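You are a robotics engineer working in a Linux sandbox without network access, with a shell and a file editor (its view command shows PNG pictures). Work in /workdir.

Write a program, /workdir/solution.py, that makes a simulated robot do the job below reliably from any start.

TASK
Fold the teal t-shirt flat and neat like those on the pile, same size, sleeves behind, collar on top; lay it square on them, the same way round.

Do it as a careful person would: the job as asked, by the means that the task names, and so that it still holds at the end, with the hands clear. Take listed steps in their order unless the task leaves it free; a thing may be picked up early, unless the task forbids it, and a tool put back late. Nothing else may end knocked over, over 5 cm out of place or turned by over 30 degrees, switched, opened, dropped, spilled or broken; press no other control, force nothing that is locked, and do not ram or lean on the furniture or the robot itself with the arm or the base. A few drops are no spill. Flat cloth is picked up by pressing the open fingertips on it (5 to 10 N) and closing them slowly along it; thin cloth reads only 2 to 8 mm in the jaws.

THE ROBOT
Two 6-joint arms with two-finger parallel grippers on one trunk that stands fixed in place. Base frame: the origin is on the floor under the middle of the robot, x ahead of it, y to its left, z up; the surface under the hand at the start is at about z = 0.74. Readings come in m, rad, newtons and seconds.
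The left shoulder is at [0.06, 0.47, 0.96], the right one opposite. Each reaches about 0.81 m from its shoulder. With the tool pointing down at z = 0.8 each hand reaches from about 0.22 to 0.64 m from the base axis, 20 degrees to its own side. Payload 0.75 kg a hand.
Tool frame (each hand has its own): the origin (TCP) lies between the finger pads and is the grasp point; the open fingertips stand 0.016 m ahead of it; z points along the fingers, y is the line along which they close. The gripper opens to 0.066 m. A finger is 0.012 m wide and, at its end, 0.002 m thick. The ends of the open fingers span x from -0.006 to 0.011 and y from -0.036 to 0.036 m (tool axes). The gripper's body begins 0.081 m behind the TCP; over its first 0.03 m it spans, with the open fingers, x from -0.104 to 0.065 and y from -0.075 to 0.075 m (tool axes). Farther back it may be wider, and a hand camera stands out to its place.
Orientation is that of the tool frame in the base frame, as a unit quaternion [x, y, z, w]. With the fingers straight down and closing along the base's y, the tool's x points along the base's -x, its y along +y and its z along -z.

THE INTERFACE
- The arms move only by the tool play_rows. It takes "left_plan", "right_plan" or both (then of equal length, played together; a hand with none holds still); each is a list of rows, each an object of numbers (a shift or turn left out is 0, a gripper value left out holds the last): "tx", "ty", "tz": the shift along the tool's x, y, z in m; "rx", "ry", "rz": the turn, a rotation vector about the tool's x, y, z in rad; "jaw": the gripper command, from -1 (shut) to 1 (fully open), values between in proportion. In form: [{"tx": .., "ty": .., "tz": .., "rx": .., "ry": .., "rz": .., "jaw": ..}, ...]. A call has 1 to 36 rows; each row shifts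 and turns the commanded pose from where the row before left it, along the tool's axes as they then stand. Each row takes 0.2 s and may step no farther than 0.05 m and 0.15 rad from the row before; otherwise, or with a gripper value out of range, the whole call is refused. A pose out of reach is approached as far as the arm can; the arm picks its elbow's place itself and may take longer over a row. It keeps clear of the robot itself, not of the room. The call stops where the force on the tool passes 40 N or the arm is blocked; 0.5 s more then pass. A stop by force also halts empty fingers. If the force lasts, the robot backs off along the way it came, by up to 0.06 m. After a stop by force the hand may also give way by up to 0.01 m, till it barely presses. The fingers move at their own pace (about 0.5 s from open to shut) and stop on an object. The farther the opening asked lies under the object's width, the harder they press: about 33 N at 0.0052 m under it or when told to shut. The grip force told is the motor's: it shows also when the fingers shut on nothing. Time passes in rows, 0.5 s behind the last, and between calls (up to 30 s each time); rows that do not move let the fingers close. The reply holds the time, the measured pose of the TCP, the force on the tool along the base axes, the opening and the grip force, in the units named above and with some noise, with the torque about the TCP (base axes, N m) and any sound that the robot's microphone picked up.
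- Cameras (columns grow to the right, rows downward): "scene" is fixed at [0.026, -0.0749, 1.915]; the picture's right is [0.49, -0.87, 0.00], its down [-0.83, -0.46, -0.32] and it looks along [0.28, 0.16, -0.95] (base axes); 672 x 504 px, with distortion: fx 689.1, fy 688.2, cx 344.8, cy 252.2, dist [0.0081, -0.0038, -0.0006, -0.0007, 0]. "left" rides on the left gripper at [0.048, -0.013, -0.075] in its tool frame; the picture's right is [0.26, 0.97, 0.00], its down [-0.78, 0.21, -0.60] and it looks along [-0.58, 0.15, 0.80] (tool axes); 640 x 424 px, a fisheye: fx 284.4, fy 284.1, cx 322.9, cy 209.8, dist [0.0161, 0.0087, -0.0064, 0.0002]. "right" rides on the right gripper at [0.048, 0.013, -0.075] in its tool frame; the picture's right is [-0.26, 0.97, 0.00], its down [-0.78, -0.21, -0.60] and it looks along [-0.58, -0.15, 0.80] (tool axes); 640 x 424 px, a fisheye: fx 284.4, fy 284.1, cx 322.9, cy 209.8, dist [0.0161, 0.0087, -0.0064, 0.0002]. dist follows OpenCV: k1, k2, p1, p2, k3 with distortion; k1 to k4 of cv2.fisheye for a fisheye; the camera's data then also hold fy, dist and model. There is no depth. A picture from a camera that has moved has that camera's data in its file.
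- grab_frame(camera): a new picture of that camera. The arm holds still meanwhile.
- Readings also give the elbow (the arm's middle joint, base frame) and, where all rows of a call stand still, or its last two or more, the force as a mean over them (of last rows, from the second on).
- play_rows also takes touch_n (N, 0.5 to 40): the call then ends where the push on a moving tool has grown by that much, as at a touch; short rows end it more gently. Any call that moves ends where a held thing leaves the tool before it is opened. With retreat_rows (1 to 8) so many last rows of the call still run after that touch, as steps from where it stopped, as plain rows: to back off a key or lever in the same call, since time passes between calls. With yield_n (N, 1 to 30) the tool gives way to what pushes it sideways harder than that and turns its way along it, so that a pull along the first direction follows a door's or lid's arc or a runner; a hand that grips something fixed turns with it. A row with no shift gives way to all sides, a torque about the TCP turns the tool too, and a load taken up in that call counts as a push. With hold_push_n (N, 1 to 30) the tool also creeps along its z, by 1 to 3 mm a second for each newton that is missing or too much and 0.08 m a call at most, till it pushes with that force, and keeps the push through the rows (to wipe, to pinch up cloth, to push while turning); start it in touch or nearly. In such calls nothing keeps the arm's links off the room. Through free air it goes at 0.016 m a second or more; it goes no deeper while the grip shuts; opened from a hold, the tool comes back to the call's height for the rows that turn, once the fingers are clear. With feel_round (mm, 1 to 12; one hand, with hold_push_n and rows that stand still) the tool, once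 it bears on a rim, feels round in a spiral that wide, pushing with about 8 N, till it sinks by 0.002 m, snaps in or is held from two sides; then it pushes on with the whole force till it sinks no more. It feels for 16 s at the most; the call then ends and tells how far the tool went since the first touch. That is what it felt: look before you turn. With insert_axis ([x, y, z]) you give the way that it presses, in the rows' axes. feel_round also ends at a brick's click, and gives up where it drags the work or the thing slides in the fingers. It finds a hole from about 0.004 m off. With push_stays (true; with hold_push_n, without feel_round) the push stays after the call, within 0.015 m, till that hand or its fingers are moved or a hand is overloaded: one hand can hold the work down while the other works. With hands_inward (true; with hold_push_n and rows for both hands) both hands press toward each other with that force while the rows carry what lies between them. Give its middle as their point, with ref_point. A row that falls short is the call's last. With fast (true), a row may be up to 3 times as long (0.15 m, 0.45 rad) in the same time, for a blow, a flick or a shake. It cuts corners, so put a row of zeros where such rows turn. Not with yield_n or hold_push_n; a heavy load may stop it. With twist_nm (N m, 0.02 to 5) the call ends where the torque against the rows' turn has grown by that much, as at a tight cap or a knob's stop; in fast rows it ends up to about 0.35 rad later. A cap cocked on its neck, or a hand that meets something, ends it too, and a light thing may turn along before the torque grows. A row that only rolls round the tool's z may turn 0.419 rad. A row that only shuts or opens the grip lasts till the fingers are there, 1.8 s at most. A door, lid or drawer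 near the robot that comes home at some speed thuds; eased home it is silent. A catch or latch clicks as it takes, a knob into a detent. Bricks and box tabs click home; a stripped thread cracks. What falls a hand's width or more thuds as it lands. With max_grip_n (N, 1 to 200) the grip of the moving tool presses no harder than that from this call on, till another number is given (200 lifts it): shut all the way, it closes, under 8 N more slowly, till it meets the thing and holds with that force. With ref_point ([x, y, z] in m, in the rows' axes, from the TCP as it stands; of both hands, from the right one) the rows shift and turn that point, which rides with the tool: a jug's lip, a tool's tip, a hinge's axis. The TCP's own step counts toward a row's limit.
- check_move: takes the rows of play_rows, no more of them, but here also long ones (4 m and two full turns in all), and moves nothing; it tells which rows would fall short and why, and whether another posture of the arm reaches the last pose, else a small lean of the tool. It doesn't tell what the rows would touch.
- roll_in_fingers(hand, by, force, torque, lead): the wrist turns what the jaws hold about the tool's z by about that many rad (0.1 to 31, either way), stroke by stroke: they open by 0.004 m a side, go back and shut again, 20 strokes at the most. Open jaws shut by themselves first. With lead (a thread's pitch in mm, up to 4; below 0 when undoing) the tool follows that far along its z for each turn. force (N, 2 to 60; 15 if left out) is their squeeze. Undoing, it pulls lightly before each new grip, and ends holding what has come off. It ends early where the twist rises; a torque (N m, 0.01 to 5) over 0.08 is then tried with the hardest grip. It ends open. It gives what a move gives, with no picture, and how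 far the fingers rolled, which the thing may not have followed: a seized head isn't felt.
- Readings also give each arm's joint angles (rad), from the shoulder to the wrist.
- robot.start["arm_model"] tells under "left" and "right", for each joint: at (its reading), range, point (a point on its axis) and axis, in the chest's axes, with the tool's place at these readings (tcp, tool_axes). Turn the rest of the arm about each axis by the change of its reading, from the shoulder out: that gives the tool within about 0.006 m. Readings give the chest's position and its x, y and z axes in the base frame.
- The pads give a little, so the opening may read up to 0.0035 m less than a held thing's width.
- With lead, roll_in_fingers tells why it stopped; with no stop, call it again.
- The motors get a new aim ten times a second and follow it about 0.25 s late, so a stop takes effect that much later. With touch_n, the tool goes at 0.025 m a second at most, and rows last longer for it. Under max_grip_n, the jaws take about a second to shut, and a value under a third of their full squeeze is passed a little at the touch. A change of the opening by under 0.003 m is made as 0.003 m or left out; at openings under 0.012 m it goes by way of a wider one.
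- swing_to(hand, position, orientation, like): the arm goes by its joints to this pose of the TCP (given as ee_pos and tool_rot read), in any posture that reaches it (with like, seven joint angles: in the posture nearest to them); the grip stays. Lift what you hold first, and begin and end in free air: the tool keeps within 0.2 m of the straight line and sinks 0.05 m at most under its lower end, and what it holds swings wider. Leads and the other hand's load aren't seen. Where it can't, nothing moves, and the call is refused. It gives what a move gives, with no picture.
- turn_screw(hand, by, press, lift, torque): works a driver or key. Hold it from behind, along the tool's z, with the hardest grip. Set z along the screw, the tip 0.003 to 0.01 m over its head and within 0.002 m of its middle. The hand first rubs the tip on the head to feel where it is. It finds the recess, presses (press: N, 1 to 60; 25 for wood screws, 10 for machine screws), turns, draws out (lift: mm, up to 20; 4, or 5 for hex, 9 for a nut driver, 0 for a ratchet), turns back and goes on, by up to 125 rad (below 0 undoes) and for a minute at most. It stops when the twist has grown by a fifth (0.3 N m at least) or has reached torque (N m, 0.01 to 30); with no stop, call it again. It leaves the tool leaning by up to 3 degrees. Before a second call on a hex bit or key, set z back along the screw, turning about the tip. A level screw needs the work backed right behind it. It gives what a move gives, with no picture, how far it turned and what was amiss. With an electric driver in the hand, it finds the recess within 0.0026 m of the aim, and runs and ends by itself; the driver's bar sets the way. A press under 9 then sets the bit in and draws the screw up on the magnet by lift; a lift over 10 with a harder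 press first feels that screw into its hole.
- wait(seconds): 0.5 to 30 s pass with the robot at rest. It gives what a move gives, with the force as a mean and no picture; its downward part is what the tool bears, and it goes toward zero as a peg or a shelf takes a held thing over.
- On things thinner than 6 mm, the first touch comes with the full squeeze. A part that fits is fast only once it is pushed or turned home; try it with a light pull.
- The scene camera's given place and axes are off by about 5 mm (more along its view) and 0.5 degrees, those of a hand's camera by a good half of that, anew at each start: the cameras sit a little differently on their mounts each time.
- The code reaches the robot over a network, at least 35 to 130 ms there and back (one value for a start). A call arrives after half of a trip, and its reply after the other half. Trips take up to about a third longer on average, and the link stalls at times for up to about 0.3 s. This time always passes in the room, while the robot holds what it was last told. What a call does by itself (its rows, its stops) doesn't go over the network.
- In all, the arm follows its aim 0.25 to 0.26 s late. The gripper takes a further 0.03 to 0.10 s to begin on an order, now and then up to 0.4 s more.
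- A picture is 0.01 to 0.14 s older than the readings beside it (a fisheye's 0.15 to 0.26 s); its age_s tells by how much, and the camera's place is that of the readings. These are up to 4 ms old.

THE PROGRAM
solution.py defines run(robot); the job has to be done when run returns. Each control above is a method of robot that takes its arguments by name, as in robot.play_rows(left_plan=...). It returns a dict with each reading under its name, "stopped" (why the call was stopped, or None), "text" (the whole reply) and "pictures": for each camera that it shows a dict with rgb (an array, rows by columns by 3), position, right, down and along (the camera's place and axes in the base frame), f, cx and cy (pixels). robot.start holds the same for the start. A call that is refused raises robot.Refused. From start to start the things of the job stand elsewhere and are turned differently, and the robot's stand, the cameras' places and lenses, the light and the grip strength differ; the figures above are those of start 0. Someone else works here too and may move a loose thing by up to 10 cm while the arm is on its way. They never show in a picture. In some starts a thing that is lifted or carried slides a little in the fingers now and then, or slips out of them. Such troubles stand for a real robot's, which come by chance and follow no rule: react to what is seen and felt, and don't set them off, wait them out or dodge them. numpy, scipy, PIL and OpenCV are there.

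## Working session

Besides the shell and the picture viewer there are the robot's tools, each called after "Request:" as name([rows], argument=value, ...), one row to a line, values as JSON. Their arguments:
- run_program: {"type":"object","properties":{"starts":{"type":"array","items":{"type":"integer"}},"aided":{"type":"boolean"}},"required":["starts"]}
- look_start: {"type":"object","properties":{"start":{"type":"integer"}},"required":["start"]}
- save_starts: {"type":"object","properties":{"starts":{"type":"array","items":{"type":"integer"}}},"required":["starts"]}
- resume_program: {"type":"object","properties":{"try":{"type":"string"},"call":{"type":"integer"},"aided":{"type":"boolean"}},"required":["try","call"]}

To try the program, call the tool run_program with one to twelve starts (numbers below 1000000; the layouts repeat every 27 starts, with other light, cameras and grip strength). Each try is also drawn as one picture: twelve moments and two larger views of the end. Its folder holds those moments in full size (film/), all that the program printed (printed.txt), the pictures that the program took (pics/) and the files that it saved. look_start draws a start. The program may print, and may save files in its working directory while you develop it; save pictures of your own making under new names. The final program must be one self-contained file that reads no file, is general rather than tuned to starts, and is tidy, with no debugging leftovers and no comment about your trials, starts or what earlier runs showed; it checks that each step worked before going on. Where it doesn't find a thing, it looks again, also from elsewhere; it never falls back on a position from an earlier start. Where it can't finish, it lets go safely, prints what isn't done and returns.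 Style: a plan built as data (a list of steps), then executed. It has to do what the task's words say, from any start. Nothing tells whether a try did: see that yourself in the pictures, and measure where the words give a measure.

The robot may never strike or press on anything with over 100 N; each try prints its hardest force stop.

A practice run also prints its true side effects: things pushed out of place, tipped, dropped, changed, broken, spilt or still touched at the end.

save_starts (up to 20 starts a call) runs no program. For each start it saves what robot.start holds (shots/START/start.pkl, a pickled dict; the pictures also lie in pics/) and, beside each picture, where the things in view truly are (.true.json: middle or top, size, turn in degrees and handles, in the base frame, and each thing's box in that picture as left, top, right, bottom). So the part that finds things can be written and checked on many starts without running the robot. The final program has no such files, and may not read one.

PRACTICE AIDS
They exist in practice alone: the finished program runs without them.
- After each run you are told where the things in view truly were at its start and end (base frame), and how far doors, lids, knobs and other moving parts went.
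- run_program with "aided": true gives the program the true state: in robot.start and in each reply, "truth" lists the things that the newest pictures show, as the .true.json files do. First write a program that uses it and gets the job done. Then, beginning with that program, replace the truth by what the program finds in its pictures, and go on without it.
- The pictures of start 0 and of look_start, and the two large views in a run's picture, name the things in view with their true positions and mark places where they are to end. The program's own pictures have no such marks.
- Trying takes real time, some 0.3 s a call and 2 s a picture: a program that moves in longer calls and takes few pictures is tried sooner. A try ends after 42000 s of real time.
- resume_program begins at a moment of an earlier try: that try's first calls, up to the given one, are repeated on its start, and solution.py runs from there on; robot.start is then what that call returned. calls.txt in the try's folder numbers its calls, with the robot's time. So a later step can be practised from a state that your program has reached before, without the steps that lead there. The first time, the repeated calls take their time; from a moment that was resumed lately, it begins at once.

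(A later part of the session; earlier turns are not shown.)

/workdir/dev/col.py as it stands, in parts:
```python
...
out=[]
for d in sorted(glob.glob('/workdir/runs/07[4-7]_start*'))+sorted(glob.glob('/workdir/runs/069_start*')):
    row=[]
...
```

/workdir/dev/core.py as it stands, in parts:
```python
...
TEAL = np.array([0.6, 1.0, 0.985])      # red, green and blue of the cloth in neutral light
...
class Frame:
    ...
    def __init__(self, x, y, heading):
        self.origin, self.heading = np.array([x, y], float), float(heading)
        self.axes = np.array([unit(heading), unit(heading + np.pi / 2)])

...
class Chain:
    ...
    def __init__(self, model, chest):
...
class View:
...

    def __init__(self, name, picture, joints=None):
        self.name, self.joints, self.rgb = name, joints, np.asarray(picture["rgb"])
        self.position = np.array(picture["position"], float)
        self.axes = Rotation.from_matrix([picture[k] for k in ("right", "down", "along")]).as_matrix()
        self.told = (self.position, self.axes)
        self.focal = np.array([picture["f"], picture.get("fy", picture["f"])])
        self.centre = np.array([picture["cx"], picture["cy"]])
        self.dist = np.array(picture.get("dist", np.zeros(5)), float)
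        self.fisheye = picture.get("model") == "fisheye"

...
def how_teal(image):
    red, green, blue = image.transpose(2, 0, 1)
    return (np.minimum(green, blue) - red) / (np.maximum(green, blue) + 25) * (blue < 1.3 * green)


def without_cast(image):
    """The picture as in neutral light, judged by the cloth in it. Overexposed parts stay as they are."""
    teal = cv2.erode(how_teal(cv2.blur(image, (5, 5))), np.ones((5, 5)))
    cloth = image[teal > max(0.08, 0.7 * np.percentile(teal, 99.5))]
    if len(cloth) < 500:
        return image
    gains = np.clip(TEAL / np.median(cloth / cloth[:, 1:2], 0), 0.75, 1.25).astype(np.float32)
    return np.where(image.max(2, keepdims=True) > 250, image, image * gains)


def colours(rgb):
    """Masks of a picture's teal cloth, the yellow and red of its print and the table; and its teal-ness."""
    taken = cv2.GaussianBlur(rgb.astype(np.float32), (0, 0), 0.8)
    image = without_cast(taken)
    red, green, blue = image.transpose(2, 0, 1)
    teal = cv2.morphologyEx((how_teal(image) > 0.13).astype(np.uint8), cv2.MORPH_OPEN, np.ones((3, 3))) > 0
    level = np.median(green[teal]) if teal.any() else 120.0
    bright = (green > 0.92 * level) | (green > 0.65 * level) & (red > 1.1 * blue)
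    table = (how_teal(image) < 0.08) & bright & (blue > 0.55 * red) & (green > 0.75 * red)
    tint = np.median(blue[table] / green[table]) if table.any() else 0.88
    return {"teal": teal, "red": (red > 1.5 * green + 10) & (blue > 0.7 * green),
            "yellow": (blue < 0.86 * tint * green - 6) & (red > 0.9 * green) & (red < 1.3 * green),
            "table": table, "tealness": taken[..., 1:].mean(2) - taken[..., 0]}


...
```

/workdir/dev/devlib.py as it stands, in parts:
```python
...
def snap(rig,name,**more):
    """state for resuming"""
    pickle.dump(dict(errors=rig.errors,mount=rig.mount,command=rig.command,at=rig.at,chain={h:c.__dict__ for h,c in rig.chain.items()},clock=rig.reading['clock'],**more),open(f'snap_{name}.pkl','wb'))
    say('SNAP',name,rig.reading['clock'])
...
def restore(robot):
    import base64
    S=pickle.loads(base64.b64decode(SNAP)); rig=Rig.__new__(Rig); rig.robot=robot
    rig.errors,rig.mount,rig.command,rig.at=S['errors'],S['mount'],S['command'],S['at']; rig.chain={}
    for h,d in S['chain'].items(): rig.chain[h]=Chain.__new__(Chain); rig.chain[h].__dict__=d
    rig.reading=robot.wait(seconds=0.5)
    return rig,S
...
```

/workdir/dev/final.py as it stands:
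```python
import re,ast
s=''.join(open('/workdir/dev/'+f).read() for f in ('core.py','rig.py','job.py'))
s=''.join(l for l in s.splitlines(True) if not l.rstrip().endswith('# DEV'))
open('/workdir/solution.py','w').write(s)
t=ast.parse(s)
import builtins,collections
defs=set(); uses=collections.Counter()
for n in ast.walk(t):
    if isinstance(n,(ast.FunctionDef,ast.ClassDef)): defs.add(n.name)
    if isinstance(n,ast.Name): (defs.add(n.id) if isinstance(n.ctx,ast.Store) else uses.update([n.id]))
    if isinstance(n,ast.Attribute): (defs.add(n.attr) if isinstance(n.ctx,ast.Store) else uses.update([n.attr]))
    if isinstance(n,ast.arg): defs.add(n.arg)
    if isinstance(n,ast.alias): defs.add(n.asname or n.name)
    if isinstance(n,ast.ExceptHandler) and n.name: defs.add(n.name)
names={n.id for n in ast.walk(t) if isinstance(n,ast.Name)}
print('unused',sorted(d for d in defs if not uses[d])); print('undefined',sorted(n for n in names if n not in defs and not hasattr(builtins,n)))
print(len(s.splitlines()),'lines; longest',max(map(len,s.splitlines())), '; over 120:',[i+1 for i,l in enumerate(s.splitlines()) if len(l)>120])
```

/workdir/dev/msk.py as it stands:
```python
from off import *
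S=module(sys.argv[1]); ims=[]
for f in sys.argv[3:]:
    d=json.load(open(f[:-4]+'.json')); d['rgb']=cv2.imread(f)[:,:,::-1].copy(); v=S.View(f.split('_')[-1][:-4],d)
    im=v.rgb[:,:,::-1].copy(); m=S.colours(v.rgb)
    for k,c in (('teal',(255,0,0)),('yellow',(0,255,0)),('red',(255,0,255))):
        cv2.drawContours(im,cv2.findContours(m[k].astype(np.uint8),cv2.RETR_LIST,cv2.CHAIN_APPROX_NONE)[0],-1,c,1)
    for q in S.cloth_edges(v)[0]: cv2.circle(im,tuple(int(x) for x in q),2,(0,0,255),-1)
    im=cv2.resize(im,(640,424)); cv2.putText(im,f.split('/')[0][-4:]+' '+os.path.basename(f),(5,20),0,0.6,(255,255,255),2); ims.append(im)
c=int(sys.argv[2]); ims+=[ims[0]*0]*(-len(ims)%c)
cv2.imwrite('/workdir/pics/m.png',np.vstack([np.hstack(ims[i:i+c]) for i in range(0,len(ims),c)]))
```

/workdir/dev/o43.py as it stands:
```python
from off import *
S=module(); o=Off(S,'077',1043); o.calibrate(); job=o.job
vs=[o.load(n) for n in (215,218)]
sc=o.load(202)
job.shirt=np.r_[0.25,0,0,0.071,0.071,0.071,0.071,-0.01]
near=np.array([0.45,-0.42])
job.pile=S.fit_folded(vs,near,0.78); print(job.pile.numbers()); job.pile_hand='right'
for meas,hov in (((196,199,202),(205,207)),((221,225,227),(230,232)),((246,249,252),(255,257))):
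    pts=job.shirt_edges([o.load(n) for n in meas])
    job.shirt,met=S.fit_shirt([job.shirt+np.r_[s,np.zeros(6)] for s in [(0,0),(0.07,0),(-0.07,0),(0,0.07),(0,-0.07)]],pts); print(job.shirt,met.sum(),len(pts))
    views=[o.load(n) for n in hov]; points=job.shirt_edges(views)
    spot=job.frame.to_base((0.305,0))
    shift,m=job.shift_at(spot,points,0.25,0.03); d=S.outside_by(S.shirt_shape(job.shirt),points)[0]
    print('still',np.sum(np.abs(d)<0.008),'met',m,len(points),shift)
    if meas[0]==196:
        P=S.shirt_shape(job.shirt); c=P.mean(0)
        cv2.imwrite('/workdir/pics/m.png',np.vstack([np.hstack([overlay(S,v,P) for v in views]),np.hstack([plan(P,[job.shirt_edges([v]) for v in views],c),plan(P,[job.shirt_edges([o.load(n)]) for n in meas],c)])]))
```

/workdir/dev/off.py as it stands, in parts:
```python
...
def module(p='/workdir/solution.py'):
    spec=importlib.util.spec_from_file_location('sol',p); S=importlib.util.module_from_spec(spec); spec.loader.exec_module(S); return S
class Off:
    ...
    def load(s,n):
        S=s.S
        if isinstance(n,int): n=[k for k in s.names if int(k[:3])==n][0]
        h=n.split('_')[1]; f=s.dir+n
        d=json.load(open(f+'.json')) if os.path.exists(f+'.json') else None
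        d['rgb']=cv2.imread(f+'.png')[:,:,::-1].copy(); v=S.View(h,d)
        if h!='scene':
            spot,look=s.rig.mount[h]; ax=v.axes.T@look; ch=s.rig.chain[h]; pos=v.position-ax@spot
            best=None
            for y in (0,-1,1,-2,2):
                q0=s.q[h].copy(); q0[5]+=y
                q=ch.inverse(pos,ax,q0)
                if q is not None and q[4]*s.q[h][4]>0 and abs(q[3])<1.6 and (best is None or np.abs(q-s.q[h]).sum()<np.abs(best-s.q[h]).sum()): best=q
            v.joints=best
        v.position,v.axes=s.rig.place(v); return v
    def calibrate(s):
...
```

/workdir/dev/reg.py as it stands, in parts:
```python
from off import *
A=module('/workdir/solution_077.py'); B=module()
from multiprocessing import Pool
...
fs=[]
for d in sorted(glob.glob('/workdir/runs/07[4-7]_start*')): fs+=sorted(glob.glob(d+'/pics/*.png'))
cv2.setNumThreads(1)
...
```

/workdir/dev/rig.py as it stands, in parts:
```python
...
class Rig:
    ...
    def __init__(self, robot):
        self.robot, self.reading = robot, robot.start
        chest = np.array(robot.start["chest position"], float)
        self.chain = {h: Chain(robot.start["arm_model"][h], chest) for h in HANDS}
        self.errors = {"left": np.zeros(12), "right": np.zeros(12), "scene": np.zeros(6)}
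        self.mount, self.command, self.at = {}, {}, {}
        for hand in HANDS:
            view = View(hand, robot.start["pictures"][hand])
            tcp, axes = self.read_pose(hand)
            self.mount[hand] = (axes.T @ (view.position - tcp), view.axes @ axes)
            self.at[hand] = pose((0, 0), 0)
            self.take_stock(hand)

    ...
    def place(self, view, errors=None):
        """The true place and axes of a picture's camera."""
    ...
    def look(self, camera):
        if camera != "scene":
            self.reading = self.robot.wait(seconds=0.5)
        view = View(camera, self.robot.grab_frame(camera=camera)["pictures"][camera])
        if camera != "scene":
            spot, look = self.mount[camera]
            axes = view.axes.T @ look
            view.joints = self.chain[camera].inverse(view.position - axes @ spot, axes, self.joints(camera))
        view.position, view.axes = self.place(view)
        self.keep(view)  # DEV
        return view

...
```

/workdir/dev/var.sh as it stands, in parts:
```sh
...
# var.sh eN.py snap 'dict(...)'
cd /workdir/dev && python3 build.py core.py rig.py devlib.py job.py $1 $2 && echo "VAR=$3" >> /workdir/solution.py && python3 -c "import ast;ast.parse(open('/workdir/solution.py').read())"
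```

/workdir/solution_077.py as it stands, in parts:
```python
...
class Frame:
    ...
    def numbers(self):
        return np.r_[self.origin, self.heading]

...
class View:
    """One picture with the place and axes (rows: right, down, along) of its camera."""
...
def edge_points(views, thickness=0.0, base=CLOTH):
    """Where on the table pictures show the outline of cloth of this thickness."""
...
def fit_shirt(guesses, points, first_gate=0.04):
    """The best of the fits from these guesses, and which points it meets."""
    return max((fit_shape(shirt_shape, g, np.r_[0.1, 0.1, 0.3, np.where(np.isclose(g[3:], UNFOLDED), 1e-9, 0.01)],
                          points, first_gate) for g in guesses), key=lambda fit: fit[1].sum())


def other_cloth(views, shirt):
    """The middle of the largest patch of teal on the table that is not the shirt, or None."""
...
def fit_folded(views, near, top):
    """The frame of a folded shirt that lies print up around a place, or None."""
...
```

View /workdir/pics/m.png

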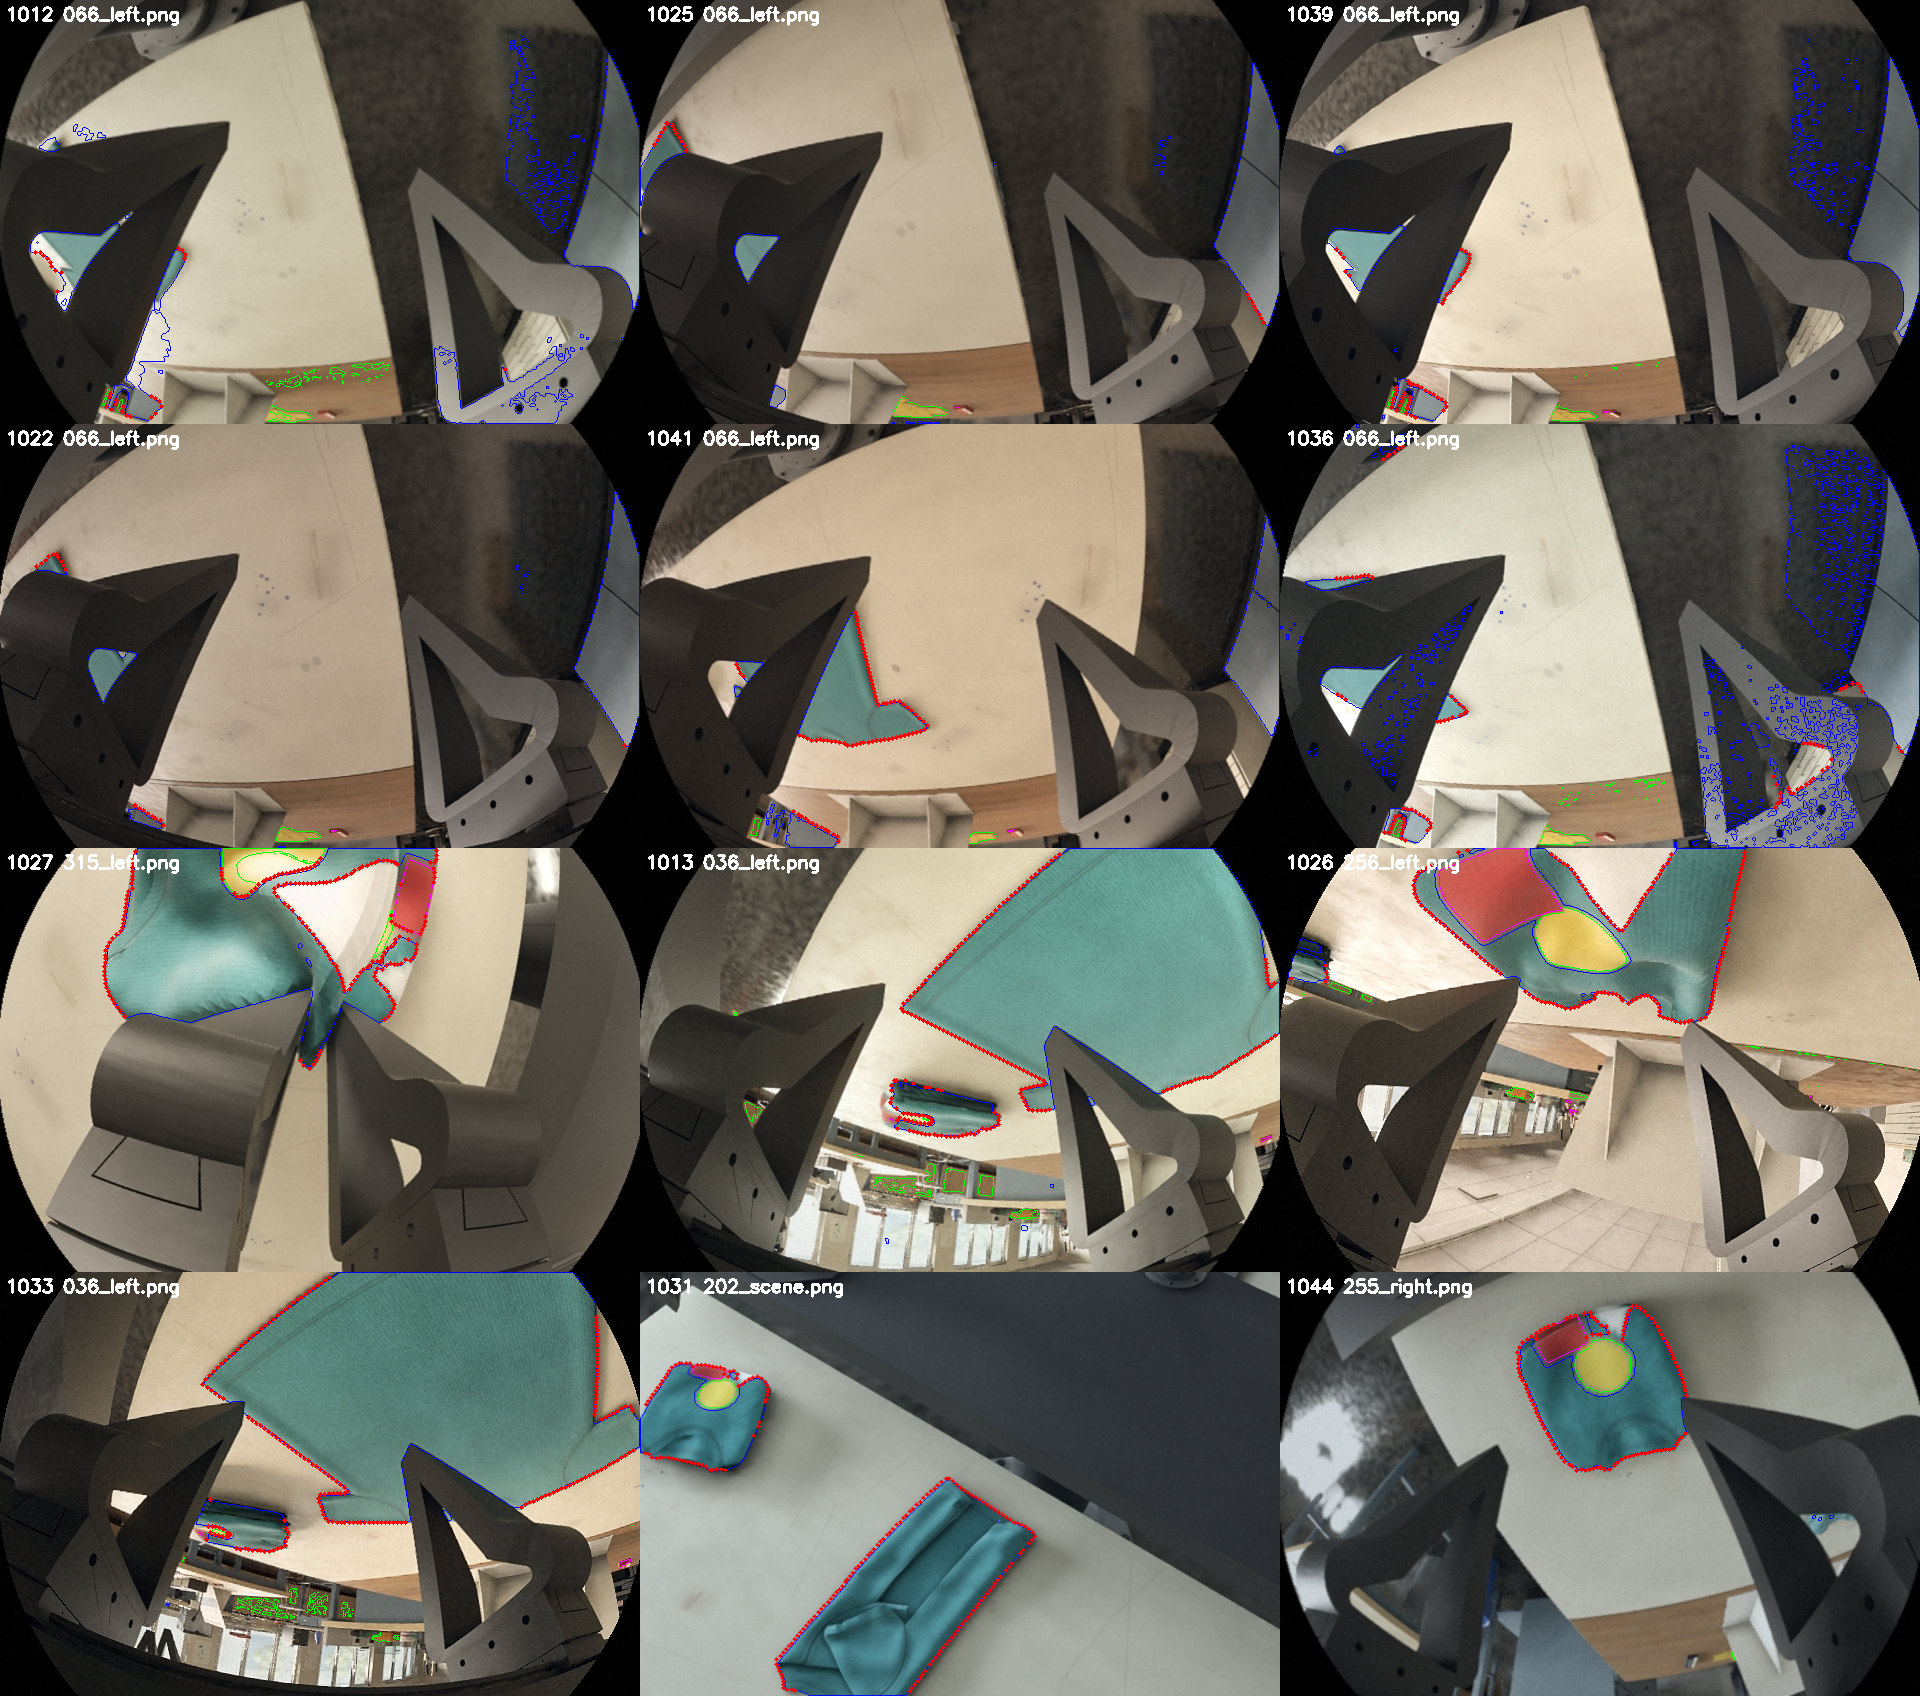

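```bash
cd /workdir/dev; python3 - <<'EOF'
import pickle
R=pickle.load(open('reg.pkl','rb'))
for s in ('1047','1012','1044'):
  for c in ('scene','left','right'):
    print(s,c,' '.join('%s:%.2f/%.2f'%(r[0].split('/')[-1][:3],r[6],r[7]) for r in R if s in r[0] and c in r[0]))
EOF
grep -n "colours(" core.py rig.py job.py; grep -n "View(" core.py rig.py job.py
```

```text
1047 scene 000:0.98/1.03 002:1.01/1.03 064:1.03/1.04 101:1.03/1.03 115:1.03/1.04 132:1.04/1.03 145:1.05/1.03 162:1.08/1.03 182:1.08/1.03 195:1.09/1.00 211:1.07/1.03 232:1.06/1.03
1047 left 000:1.00/1.03 006:0.99/1.03 009:1.00/1.03 022:1.01/1.03 025:0.96/1.03 029:0.97/1.03 032:0.97/1.03 036:0.95/1.03 040:1.00/1.03 066:0.89/1.03 080:1.00/1.03 095:0.99/1.03 105:0.93/1.04 117:1.06/1.00 126:1.00/1.03 135:1.01/1.03 147:0.98/1.03 156:1.04/1.02 165:1.06/1.02 176:1.05/1.02 185:1.07/1.01 197:1.07/1.00 206:1.03/1.02 214:1.01/1.02 226:1.01/1.02 260:1.06/1.02 272:1.05/1.03 277:1.02/1.03 298:1.16/1.01
1047 right 000:0.85/1.10 013:0.86/1.10 017:0.85/1.10 044:0.85/1.10 047:0.83/1.10 051:0.83/1.10 054:0.84/1.10 058:0.84/1.10 062:0.86/1.10 068:0.88/1.09 072:0.91/1.09 075:0.90/1.09 083:0.85/1.10 098:0.85/1.10 107:0.85/1.10 119:0.96/1.05 130:0.87/1.09 137:0.89/1.08 149:0.85/1.06 159:0.90/1.08 180:0.88/1.08 187:0.76/1.08 199:0.87/1.07 209:0.86/1.09 230:0.82/1.09 235:0.90/1.09 238:0.90/1.09 241:0.91/1.09 252:0.94/1.09 256:0.94/1.09 262:0.92/1.10 274:0.96/1.10 279:0.91/1.11 286:0.87/1.08 289:0.86/1.09 292:0.87/1.08 305:0.87/1.08 309:0.84/1.09 313:0.96/1.07 320:0.86/1.09 324:0.83/1.09 328:1.12/1.06 335:0.84/1.09 339:0.83/1.09 342:0.84/1.09 345:0.83/1.09 348:0.85/1.09 353:0.84/1.09 356:0.83/1.09 360:0.84/1.09 363:0.83/1.09 366:0.85/1.09 371:0.84/1.09 374:0.83/1.09 377:0.84/1.09 381:0.83/1.09 384:0.85/1.09 389:0.84/1.09 392:0.83/1.09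 395:0.84/1.09 398:0.83/1.09 402:0.85/1.09
1012 scene 000:0.95/1.08 002:0.97/1.07 064:0.98/1.07 101:0.98/1.07 123:0.99/1.08 140:1.00/1.08 162:0.99/1.08 175:0.99/1.08 191:0.99/1.07 211:1.00/1.07 224:1.02/1.07 240:0.99/1.07 261:1.00/1.08
1012 left 000:0.96/1.04 006:0.96/1.04 009:0.96/1.04 022:0.95/1.04 025:0.92/1.04 029:0.93/1.04 032:0.93/1.04 036:0.92/1.04 040:0.96/1.04 066:0.79/1.04 080:0.95/1.04 095:0.96/1.04 104:0.92/1.04 125:0.98/1.07 134:0.97/1.05 143:0.96/1.04 157:0.97/1.05 165:0.96/1.05 177:0.93/1.04 186:0.96/1.05 194:0.96/1.04 205:0.96/1.05 214:0.89/1.05 226:0.97/1.06 234:0.93/1.04 243:0.95/1.04 255:0.94/1.05 290:1.00/1.04 301:0.94/1.04 307:0.93/1.03 327:0.98/1.11
1012 right 000:0.94/1.07 013:0.95/1.07 017:0.95/1.07 044:0.95/1.07 047:0.92/1.07 051:0.92/1.07 054:0.93/1.07 058:0.92/1.07 062:0.96/1.07 068:0.90/1.07 072:1.01/1.07 075:1.03/1.07 083:0.94/1.07 099:0.96/1.07 107:0.94/1.07 127:0.96/1.08 138:0.95/1.07 145:0.95/1.07 160:0.94/1.07 167:0.95/1.08 179:0.90/1.08 189:0.94/1.07 208:0.95/1.07 216:0.87/1.06 228:0.91/1.06 238:0.93/1.07 258:0.92/1.07 264:1.02/1.07 267:1.03/1.07 270:1.00/1.07 282:1.04/1.07 285:1.04/1.07 292:1.00/1.07 303:0.97/1.08 309:0.98/1.08 315:0.95/1.07 318:0.95/1.07 322:0.95/1.07 335:0.94/1.07 338:0.95/1.07 342:0.94/1.07 350:0.94/1.07 353:0.94/1.07 357:0.96/1.07 365:0.92/1.06 368:0.93/1.06 371:0.93/1.06 374:0.93/1.06 377:0.93/1.07
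1044 scene 000:1.02/0.97 002:1.03/0.97 064:1.03/0.97 121:1.02/0.97 135:1.04/0.97 152:1.04/0.97 165:1.04/0.97 182:1.04/0.97 202:1.05/0.97 215:1.04/0.96 231:1.06/0.97 252:1.07/0.97
1044 left 000:1.00/0.97 006:1.02/0.97 009:1.01/0.97 022:1.00/0.97 025:0.96/0.97 029:0.97/0.97 032:0.99/0.97 036:0.99/0.97 040:1.01/0.97 066:0.89/0.98 101:1.01/0.97 115:1.00/0.97 124:0.96/0.97 137:1.00/0.97 146:1.02/0.97 155:1.01/0.97 167:0.99/0.97 176:1.01/0.97 185:1.00/0.97 196:1.01/0.97 205:0.92/0.97 217:1.00/0.97 226:1.00/0.97 234:1.01/0.97 246:1.00/0.97 280:1.06/0.97 291:1.04/0.97 297:1.00/0.97 317:1.04/0.99
1044 right 000:1.09/0.94 013:1.08/0.94 017:1.08/0.94 044:1.07/0.94 047:1.02/0.94 051:1.03/0.94 054:1.05/0.94 058:1.04/0.94 062:1.09/0.94 068:1.16/0.94 072:1.09/0.94 075:1.15/0.94 080:1.14/0.94 092:1.13/0.94 096:1.15/0.94 103:1.06/0.94 118:1.07/0.94 126:1.05/0.94 139:1.07/0.94 150:1.07/0.94 157:1.07/0.94 169:1.02/0.94 179:1.06/0.94 199:1.07/0.94 207:0.94/0.95 219:0.97/0.94 229:1.06/0.94 249:1.03/0.94 255:1.20/0.94 258:1.18/0.94 261:1.16/0.94 272:1.18/0.94 275:1.19/0.94 282:1.12/0.94 293:1.12/0.95 299:1.11/0.95 305:1.07/0.94 308:1.06/0.94 312:1.07/0.94 325:1.06/0.94 328:1.07/0.94 332:1.04/0.94 340:1.07/0.94 343:1.06/0.94 346:1.07/0.94 349:1.06/0.94 352:1.06/0.94
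core.py:228:def colours(rgb):
core.py:245:    seen = colours(view.rgb)
rig.py:276:        at = np.argwhere(shown_at(view, colours(view.rgb)["teal"], grid, PILE_EDGE))
rig.py:287:    seen = np.any([shown_at(view, colours(view.rgb)[colour], grid, top) for view in views], 0)
rig.py:58:            view = View(hand, robot.start["pictures"][hand])
rig.py:191:        view = View(camera, self.robot.grab_frame(camera=camera)["pictures"][camera])
```

```bash
cd /workdir/dev; python3 - <<'EOF'
s=open('core.py').read()
old=s[s.index('def without_cast(image):'):s.index('    red, green, blue = image.transpose(2, 0, 1)\n    teal = cv2.morph')]
new='''def neutral_gains(rgb):
    """The gains that take out a picture's colour cast, judged by the cloth in it; None if it shows too little."""
    image = cv2.blur(rgb.astype(np.float32), (5, 5))
    teal = cv2.erode(how_teal(image), np.ones((5, 5)))
    cloth = image[teal > max(0.07, 0.7 * np.percentile(teal, 99))]
    return tuple(TEAL / np.median(cloth / cloth[:, 1:2], 0)) if len(cloth) > 0.02 * teal.size else None


def colours(view):
    """Masks of a picture's teal cloth, the yellow and red of its print and the table; and its teal-ness."""
    taken = cv2.GaussianBlur(view.rgb.astype(np.float32), (0, 0), 0.8)
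    image = np.where(taken.max(2, keepdims=True) > 250, taken, taken * np.float32(view.gains or 1))
'''
s=s.replace(old,new).replace('how_teal(image) > 0.13','how_teal(image) > 0.12').replace('colours(view.rgb)','colours(view)')
s=s.replace('''    def __init__(self, name, picture, joints=None):
        self.name, self.joints, self.rgb = name, joints, np.asarray(picture["rgb"])
''','''    def __init__(self, name, picture):
        self.name, self.rgb = name, np.asarray(picture["rgb"])
        self.joints = self.gains = None
''')
open('core.py','w').write(s)
s=open('rig.py').read().replace('colours(view.rgb)','colours(view)')
s=s.replace("self.mount, self.command, self.at = {}, {}, {}","self.mount, self.command, self.at, self.gains = {}, {}, {}, {}")
s=s.replace('''        view.position, view.axes = self.place(view)
        self.keep''','''        view.position, view.axes = self.place(view)
        view.gains = self.gains[camera] = self.gains.get(camera) or neutral_gains(view.rgb)
        self.keep''')
open('rig.py','w').write(s)
s=open('devlib.py').read()
s=s.replace("pickle.dump(dict(errors=rig.errors,","pickle.dump(dict(gains=rig.gains,errors=rig.errors,").replace("rig.chain={}\n","rig.chain={}; rig.gains=S.get('gains',{})\n")
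open('devlib.py','w').write(s)
s=open('off.py').read()
s=s.replace("        v.position,v.axes=s.rig.place(v); return v","        v.position,v.axes=s.rig.place(v); v.gains=gains_of(S,f+'.png'); return v")
s+='''
_G={}
def gains_of(S,f):
    if not hasattr(S,'neutral_gains'): return None
    k=(os.path.dirname(f),f.split('_')[-1])
    if k not in _G: _G[k]=S.neutral_gains(cv2.imread(sorted(glob.glob(k[0]+'/*_'+k[1]))[1])[:,:,::-1])
    return _G[k]
'''
open('off.py','w').write(s)
s=open('msk.py').read().replace("im=v.rgb[:,:,::-1].copy(); m=S.colours(v.rgb)","v.gains=gains_of(S,f); im=v.rgb[:,:,::-1].copy(); m=S.colours(v if hasattr(S,'neutral_gains') else v.rgb)")
open('msk.py','w').write(s)
EOF
python3 final.py; cd ../runs; python3 ../dev/msk.py /workdir/solution.py 4 $(cat /tmp/l.txt) 077_start1047/pics/{187_right,328_right,298_left,274_right,230_right}.png 077_start1043/pics/{205_left,207_right,066_left}.png; python3 - <<'EOF'
import cv2
im=cv2.imread('/workdir/pics/m.png'); cv2.imwrite('/workdir/pics/m.png',cv2.resize(im,None,fx=0.75,fy=0.75,interpolation=cv2.INTER_AREA))
EOF
```

```text
unused ['_', '__init__', 'run']
undefined []
1291 lines; longest 120 ; over 120: []
```

View /workdir/pics/m.png

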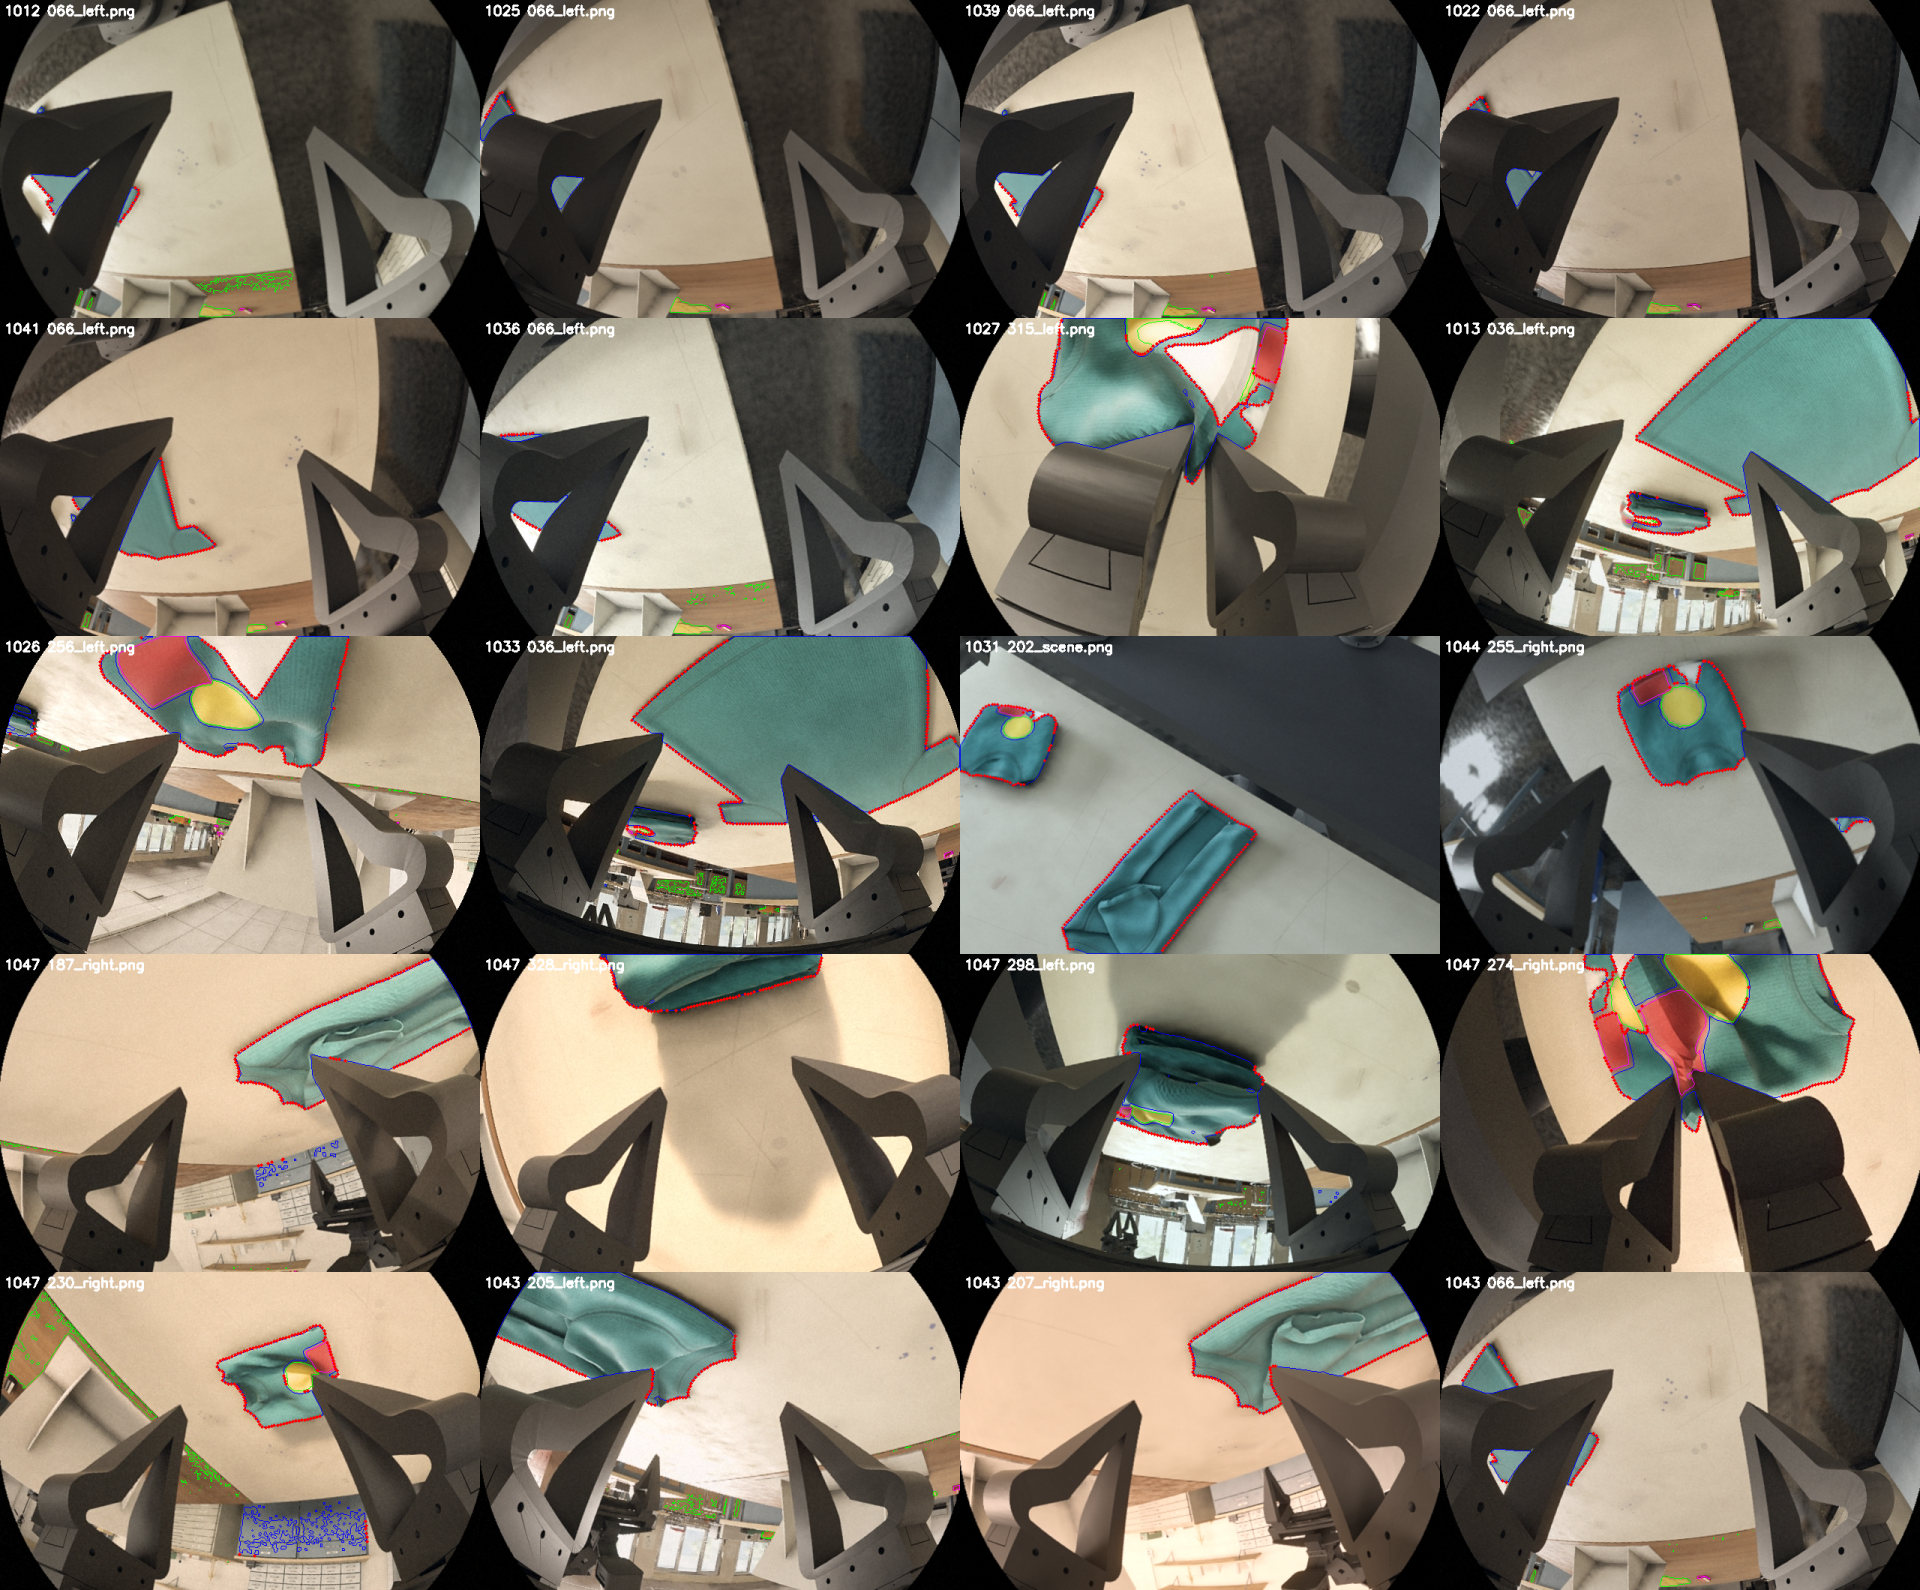

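```bash
cd /workdir/dev; cat > reg2.py <<'EOF'
from off import *
A=module('/workdir/solution_077.py'); B=module()
def load(S,f):
    d=json.load(open(f[:-4]+'.json')); d['rgb']=cv2.imread(f)[:,:,::-1].copy(); v=S.View(f.split('_')[-1][:-4],d); v.gains=gains_of(S,f); return v
for d in sorted(glob.glob('/workdir/runs/069_start*')+glob.glob('/workdir/runs/07[4-7]_start*')):
    fs=[f for f in sorted(glob.glob(d+'/pics/*.png')) if int(os.path.basename(f)[:3])>0]; row=[]
    for S in (A,B):
        around=[load(S,f) for f in fs[17:20]]; pv=[load(S,f) for f in fs[20:22]]
        guesses=[np.r_[x,y,a,S.UNFOLDED] for x in (0.22,0.32) for y in (-0.12,0,0.12) for a in (-0.2,0.2)]
        if S is A: sh,met=S.fit_shirt(guesses,S.edge_points([load(S,fs[0])]))
        near=S.other_cloth(around,sh); p=S.fit_folded(pv,near,0.78) if near is not None else None
        row.append((near,None if p is None else p.numbers()))
    g=[v.gains for v in around]
    print(d[-4:],row[0][0],row[1][0],row[0][1],(row[1][1]-row[0][1]) if row[1][1] is not None and row[0][1] is not None else 'NONE',[None if k is None else (round(k[0],2),round(k[2],2)) for k in np.array(g).tolist()])
EOF
time python3 reg2.py; python3 o43.py
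```

```text
1000 [ 0.46 -0.38] [ 0.46 -0.38] [ 0.443 -0.399 -0.398] [ 0.    -0.     0.005] [(1.02, 1.01), (1.0, 1.02), (1.01, 1.01)]
1001 [ 0.56 -0.28] [ 0.56 -0.27] [ 0.528 -0.262 -0.441] [-0.001  0.    -0.004] [(1.0, 1.01), (0.94, 1.03), (0.94, 1.02)]
1002 [ 0.4  -0.24] [ 0.4  -0.24] [ 0.381 -0.234 -0.021] [ 0.001 -0.002 -0.063] [(1.01, 0.99), (1.03, 0.97), (0.97, 1.0)]
1003 [ 0.41 -0.24] [ 0.41 -0.24] [ 0.381 -0.214 -0.161] [ 0.     0.    -0.001] [(0.97, 1.0), (0.94, 1.0), (0.9, 1.02)]
1004 [ 0.4  -0.32] [ 0.4  -0.32] [ 0.369 -0.307  0.295] [-0.001 -0.     0.006] [(0.96, 1.0), (0.97, 0.98), (0.94, 1.01)]
1005 [ 0.4  -0.35] [ 0.4  -0.35] [ 0.386 -0.352  0.543] [ 0.     0.    -0.003] [(1.06, 1.03), (0.97, 1.06), (0.99, 1.03)]
1006 [ 0.41 -0.47] [ 0.41 -0.47] [ 0.39  -0.483  0.604] [-0.     0.     0.002] [(1.03, 0.94), (0.97, 0.96), (1.02, 0.94)]
1007 [ 0.41 -0.34] [ 0.41 -0.34] [ 0.39  -0.33  -0.271] [ 0.001 -0.     0.008] [(0.98, 0.99), (0.96, 0.99), (0.97, 1.0)]
1008 [ 0.59 -0.26] [ 0.59 -0.26] [ 0.57  -0.27   0.474] [-0.    -0.     0.002] [(1.12, 0.94), (1.05, 0.98), (0.99, 1.0)]
1009 [ 0.43 -0.42] [ 0.43 -0.42] [ 0.416 -0.414 -0.276] [0.    0.001 0.037] [(0.97, 1.05), (0.96, 1.04), (1.04, 1.0)]
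1010 [ 0.39 -0.4 ] [ 0.39 -0.4 ] [ 0.369 -0.392  0.001] [ 0.002 -0.001 -0.016] [(0.97, 1.04), (0.94, 1.02), (0.96, 1.01)]
1011 [ 0.51 -0.29] [ 0.51 -0.29] [ 0.498 -0.282 -0.501] [-0.    -0.    -0.011] [(1.0, 1.0), (1.03, 0.99), (1.0, 1.01)]
1012 [ 0.53 -0.45] [ 0.53 -0.45] [ 0.505 -0.496  0.108] [ 0.   -0.   -0.01] [(0.97, 1.07), (0.96, 1.04), (0.95, 1.07)]
1013 [ 0.52 -0.22] [ 0.52 -0.22] [ 0.503 -0.235  0.428] [ 0.     0.    -0.003] [(0.93, 1.07), (0.94, 1.06), (0.95, 1.04)]
1014 [ 0.46 -0.27] [ 0.46 -0.27] [ 0.451 -0.252 -0.131] [ 0. -0.  0.] [(1.03, 1.01), (0.97, 1.04), (0.99, 1.01)]
1015 [ 0.45 -0.32] [ 0.45 -0.32] [ 0.427 -0.338  0.5  ] [-0.    -0.    -0.001] [(1.05, 0.97), (1.1, 0.95), (0.98, 1.01)]
1016 [ 0.47 -0.37] [ 0.48 -0.37] [ 0.455 -0.361 -0.211] [ 0. -0.  0.] [(1.06, 0.98), (1.01, 0.98), (1.0, 1.01)]
1017 [ 0.35 -0.33] [ 0.35 -0.33] [ 0.326 -0.318  0.087] [ 0.    -0.    -0.001] [(1.03, 0.97), (0.96, 1.0), (0.93, 1.0)]
1018 [ 0.37 -0.29] [ 0.37 -0.3 ] [ 0.354 -0.294  0.093] [0.    0.    0.001] [(1.11, 0.96), (1.06, 0.94), (1.06, 0.94)]
1019 [ 0.39 -0.32] [ 0.39 -0.32] [ 0.367 -0.317  0.02 ] [-0.    -0.    -0.002] [(0.98, 1.02), (0.96, 1.0), (0.97, 1.0)]
1020 [ 0.46 -0.44] [ 0.46 -0.44] [ 0.446 -0.435 -0.517] [-0.    -0.    -0.008] [(0.96, 1.04), (0.98, 1.02), (0.94, 1.04)]
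1021 [ 0.41 -0.38] [ 0.41 -0.38] [ 0.394 -0.382  0.662] [-0.    -0.     0.003] [(0.98, 1.05), (0.96, 1.02), (1.0, 1.0)]
1022 [ 0.36 -0.44] [ 0.36 -0.44] [ 0.349 -0.464  0.343] [-0.     0.     0.004] [(1.01, 0.98), (0.95, 1.02), (0.99, 0.99)]
1023 [ 0.44 -0.25] [ 0.45 -0.25] [ 0.414 -0.258  0.181] [ 0.     0.    -0.006] [(1.0, 1.03), (0.96, 1.02), (0.94, 1.04)]
1024 [ 0.45 -0.29] [ 0.45 -0.29] [ 0.431 -0.287  0.398] [-0.    -0.    -0.001] [(1.04, 0.98), (0.92, 1.02), (0.92, 1.04)]
1025 [ 0.35 -0.53] [ 0.35 -0.53] [ 0.338 -0.517 -0.166] [ 0. -0. -0.] [(1.02, 1.0), (0.94, 1.03), (0.96, 1.02)]
1026 [ 0.48 -0.29] [ 0.48 -0.29] [ 0.451 -0.288  0.2  ] [ 0.001  0.    -0.004] [(1.0, 1.03), (0.94, 1.05), (0.99, 1.02)]
1027 [ 0.45 -0.4 ] [ 0.45 -0.4 ] [ 0.441 -0.397 -0.38 ] [-0.001 -0.    -0.019] [(0.9, 1.1), (0.91, 1.06), (0.93, 1.05)]
1028 [ 0.56 -0.29] [ 0.56 -0.29] [ 0.524 -0.264 -0.465] [-0.001  0.     0.004] [(1.01, 0.99), (0.98, 0.97), (1.01, 0.96)]
1029 [ 0.4  -0.24] [ 0.4  -0.24] [ 0.386 -0.24  -0.028] [-0.    -0.    -0.004] [(1.05, 0.96), (0.98, 0.97), (1.07, 0.93)]
1030 [ 0.4  -0.24] [ 0.4  -0.24] [ 0.383 -0.22  -0.231] [ 0.002 -0.     0.019] [(1.03, 0.93), (0.99, 0.96), (1.02, 0.94)]
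1031 [ 0.4  -0.34] [ 0.4  -0.34] [ 0.362 -0.306  0.297] [0.002 0.001 0.001] [(1.12, 0.92), (1.06, 0.96), (1.03, 0.96)]
1032 [ 0.4  -0.35] [ 0.4  -0.35] [ 0.385 -0.353  0.523] [ 0.     0.    -0.003] [(1.04, 0.96), (0.99, 0.95), (0.98, 0.96)]
1033 [ 0.42 -0.46] [ 0.42 -0.46] [ 0.392 -0.482  0.613] [ 0.    -0.    -0.005] [(1.01, 1.03), (0.95, 1.07), (1.0, 1.01)]
1034 [ 0.4  -0.34] [ 0.4  -0.34] [ 0.39  -0.327 -0.287] [ 0. -0.  0.] [(1.01, 1.02), (1.03, 1.02), (1.01, 1.01)]
1035 [ 0.59 -0.26] [ 0.59 -0.26] [ 0.572 -0.269  0.506] [ 0.     0.    -0.002] [(1.02, 0.98), (0.97, 0.99), (1.04, 0.94)]
1036 [ 0.43 -0.42] [ 0.43 -0.42] [ 0.421 -0.412 -0.261] [0.    0.    0.013] [(1.05, 0.94), (1.01, 0.98), (0.97, 1.0)]
1037 [ 0.39 -0.39] [ 0.39 -0.39] [ 0.366 -0.388 -0.007] [ 0.    -0.    -0.002] [(0.98, 1.01), (0.99, 0.99), (0.96, 1.0)]
1038 [ 0.51 -0.28] [ 0.51 -0.28] [ 0.499 -0.273 -0.485] [-0.    -0.    -0.002] [(0.97, 1.01), (0.96, 1.02), (0.94, 1.03)]
1039 [ 0.53 -0.46] [ 0.53 -0.46] [ 0.509 -0.498  0.121] [ 0.     0.    -0.004] [(0.97, 1.02), (0.97, 1.01), (0.96, 1.02)]
1040 [ 0.51 -0.22] [ 0.5 -0.2] [ 0.503 -0.235  0.438] [-0.    -0.    -0.003] [(0.95, 0.99), (0.95, 1.04), (0.93, 1.01)]
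1041 [ 0.47 -0.25] [ 0.46 -0.25] [ 0.452 -0.253 -0.116] [ 0.    -0.    -0.001] [(0.97, 1.01), (0.91, 1.06), (0.94, 1.02)]
1042 [ 0.44 -0.32] [ 0.44 -0.32] [ 0.426 -0.34   0.513] [ 0.    -0.    -0.005] [(1.02, 1.02), (0.95, 1.02), (0.96, 1.02)]
1043 [ 0.46 -0.38] [ 0.47 -0.38] [ 0.453 -0.364 -0.229] [-0.    -0.     0.001] [(0.93, 1.03), (0.91, 1.03), (0.84, 1.08)]
1044 [ 0.34 -0.33] [ 0.34 -0.32] [ 0.326 -0.32   0.101] [-0.001  0.     0.002] [(1.03, 0.97), (1.02, 0.97), (1.08, 0.94)]
1045 [ 0.36 -0.3 ] [ 0.36 -0.3 ] [ 0.355 -0.296  0.104] [ 0.    -0.    -0.005] [(1.02, 0.97), (0.94, 1.01), (0.99, 0.98)]
1046 [ 0.4  -0.32] [ 0.4  -0.32] [ 0.37  -0.321  0.017] [-0.    -0.    -0.004] [(1.01, 0.99), (1.01, 0.98), (1.01, 1.0)]
1047 [ 0.46 -0.43] [ 0.46 -0.44] [ 0.449 -0.433 -0.522] [ 0.    -0.002 -0.002] [(1.01, 1.03), (0.99, 1.03), (0.86, 1.1)]
calibrated [ 0.221 -0.016  0.155] 0.0004615444134757617 {'left': array([ 0.3,  0.2,  0. , -1.2, -0.2,  2.4]), 'right': array([-0.1, -0. , -0.1, -0.2,  0.7, -2.7])}
[ 0.454 -0.38  -0.2  ]
[ 0.249 -0.002 -0.009  0.07   0.079  0.071  0.071 -0.01 ] 344 426
still 125 met 144 204 [-0.011  0.   ]
[ 0.248 -0.005 -0.017  0.073  0.086  0.067  0.065 -0.01 ] 347 425
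still 136 met 134 209 [-0.01 -0.  ]
[ 0.248 -0.009 -0.021  0.077  0.091  0.064  0.06  -0.01 ] 352 433
still 141 met 136 223 [-0.008 -0.001]
real	1m14.620s
user	1m11.244s
sys	0m1.938s
```

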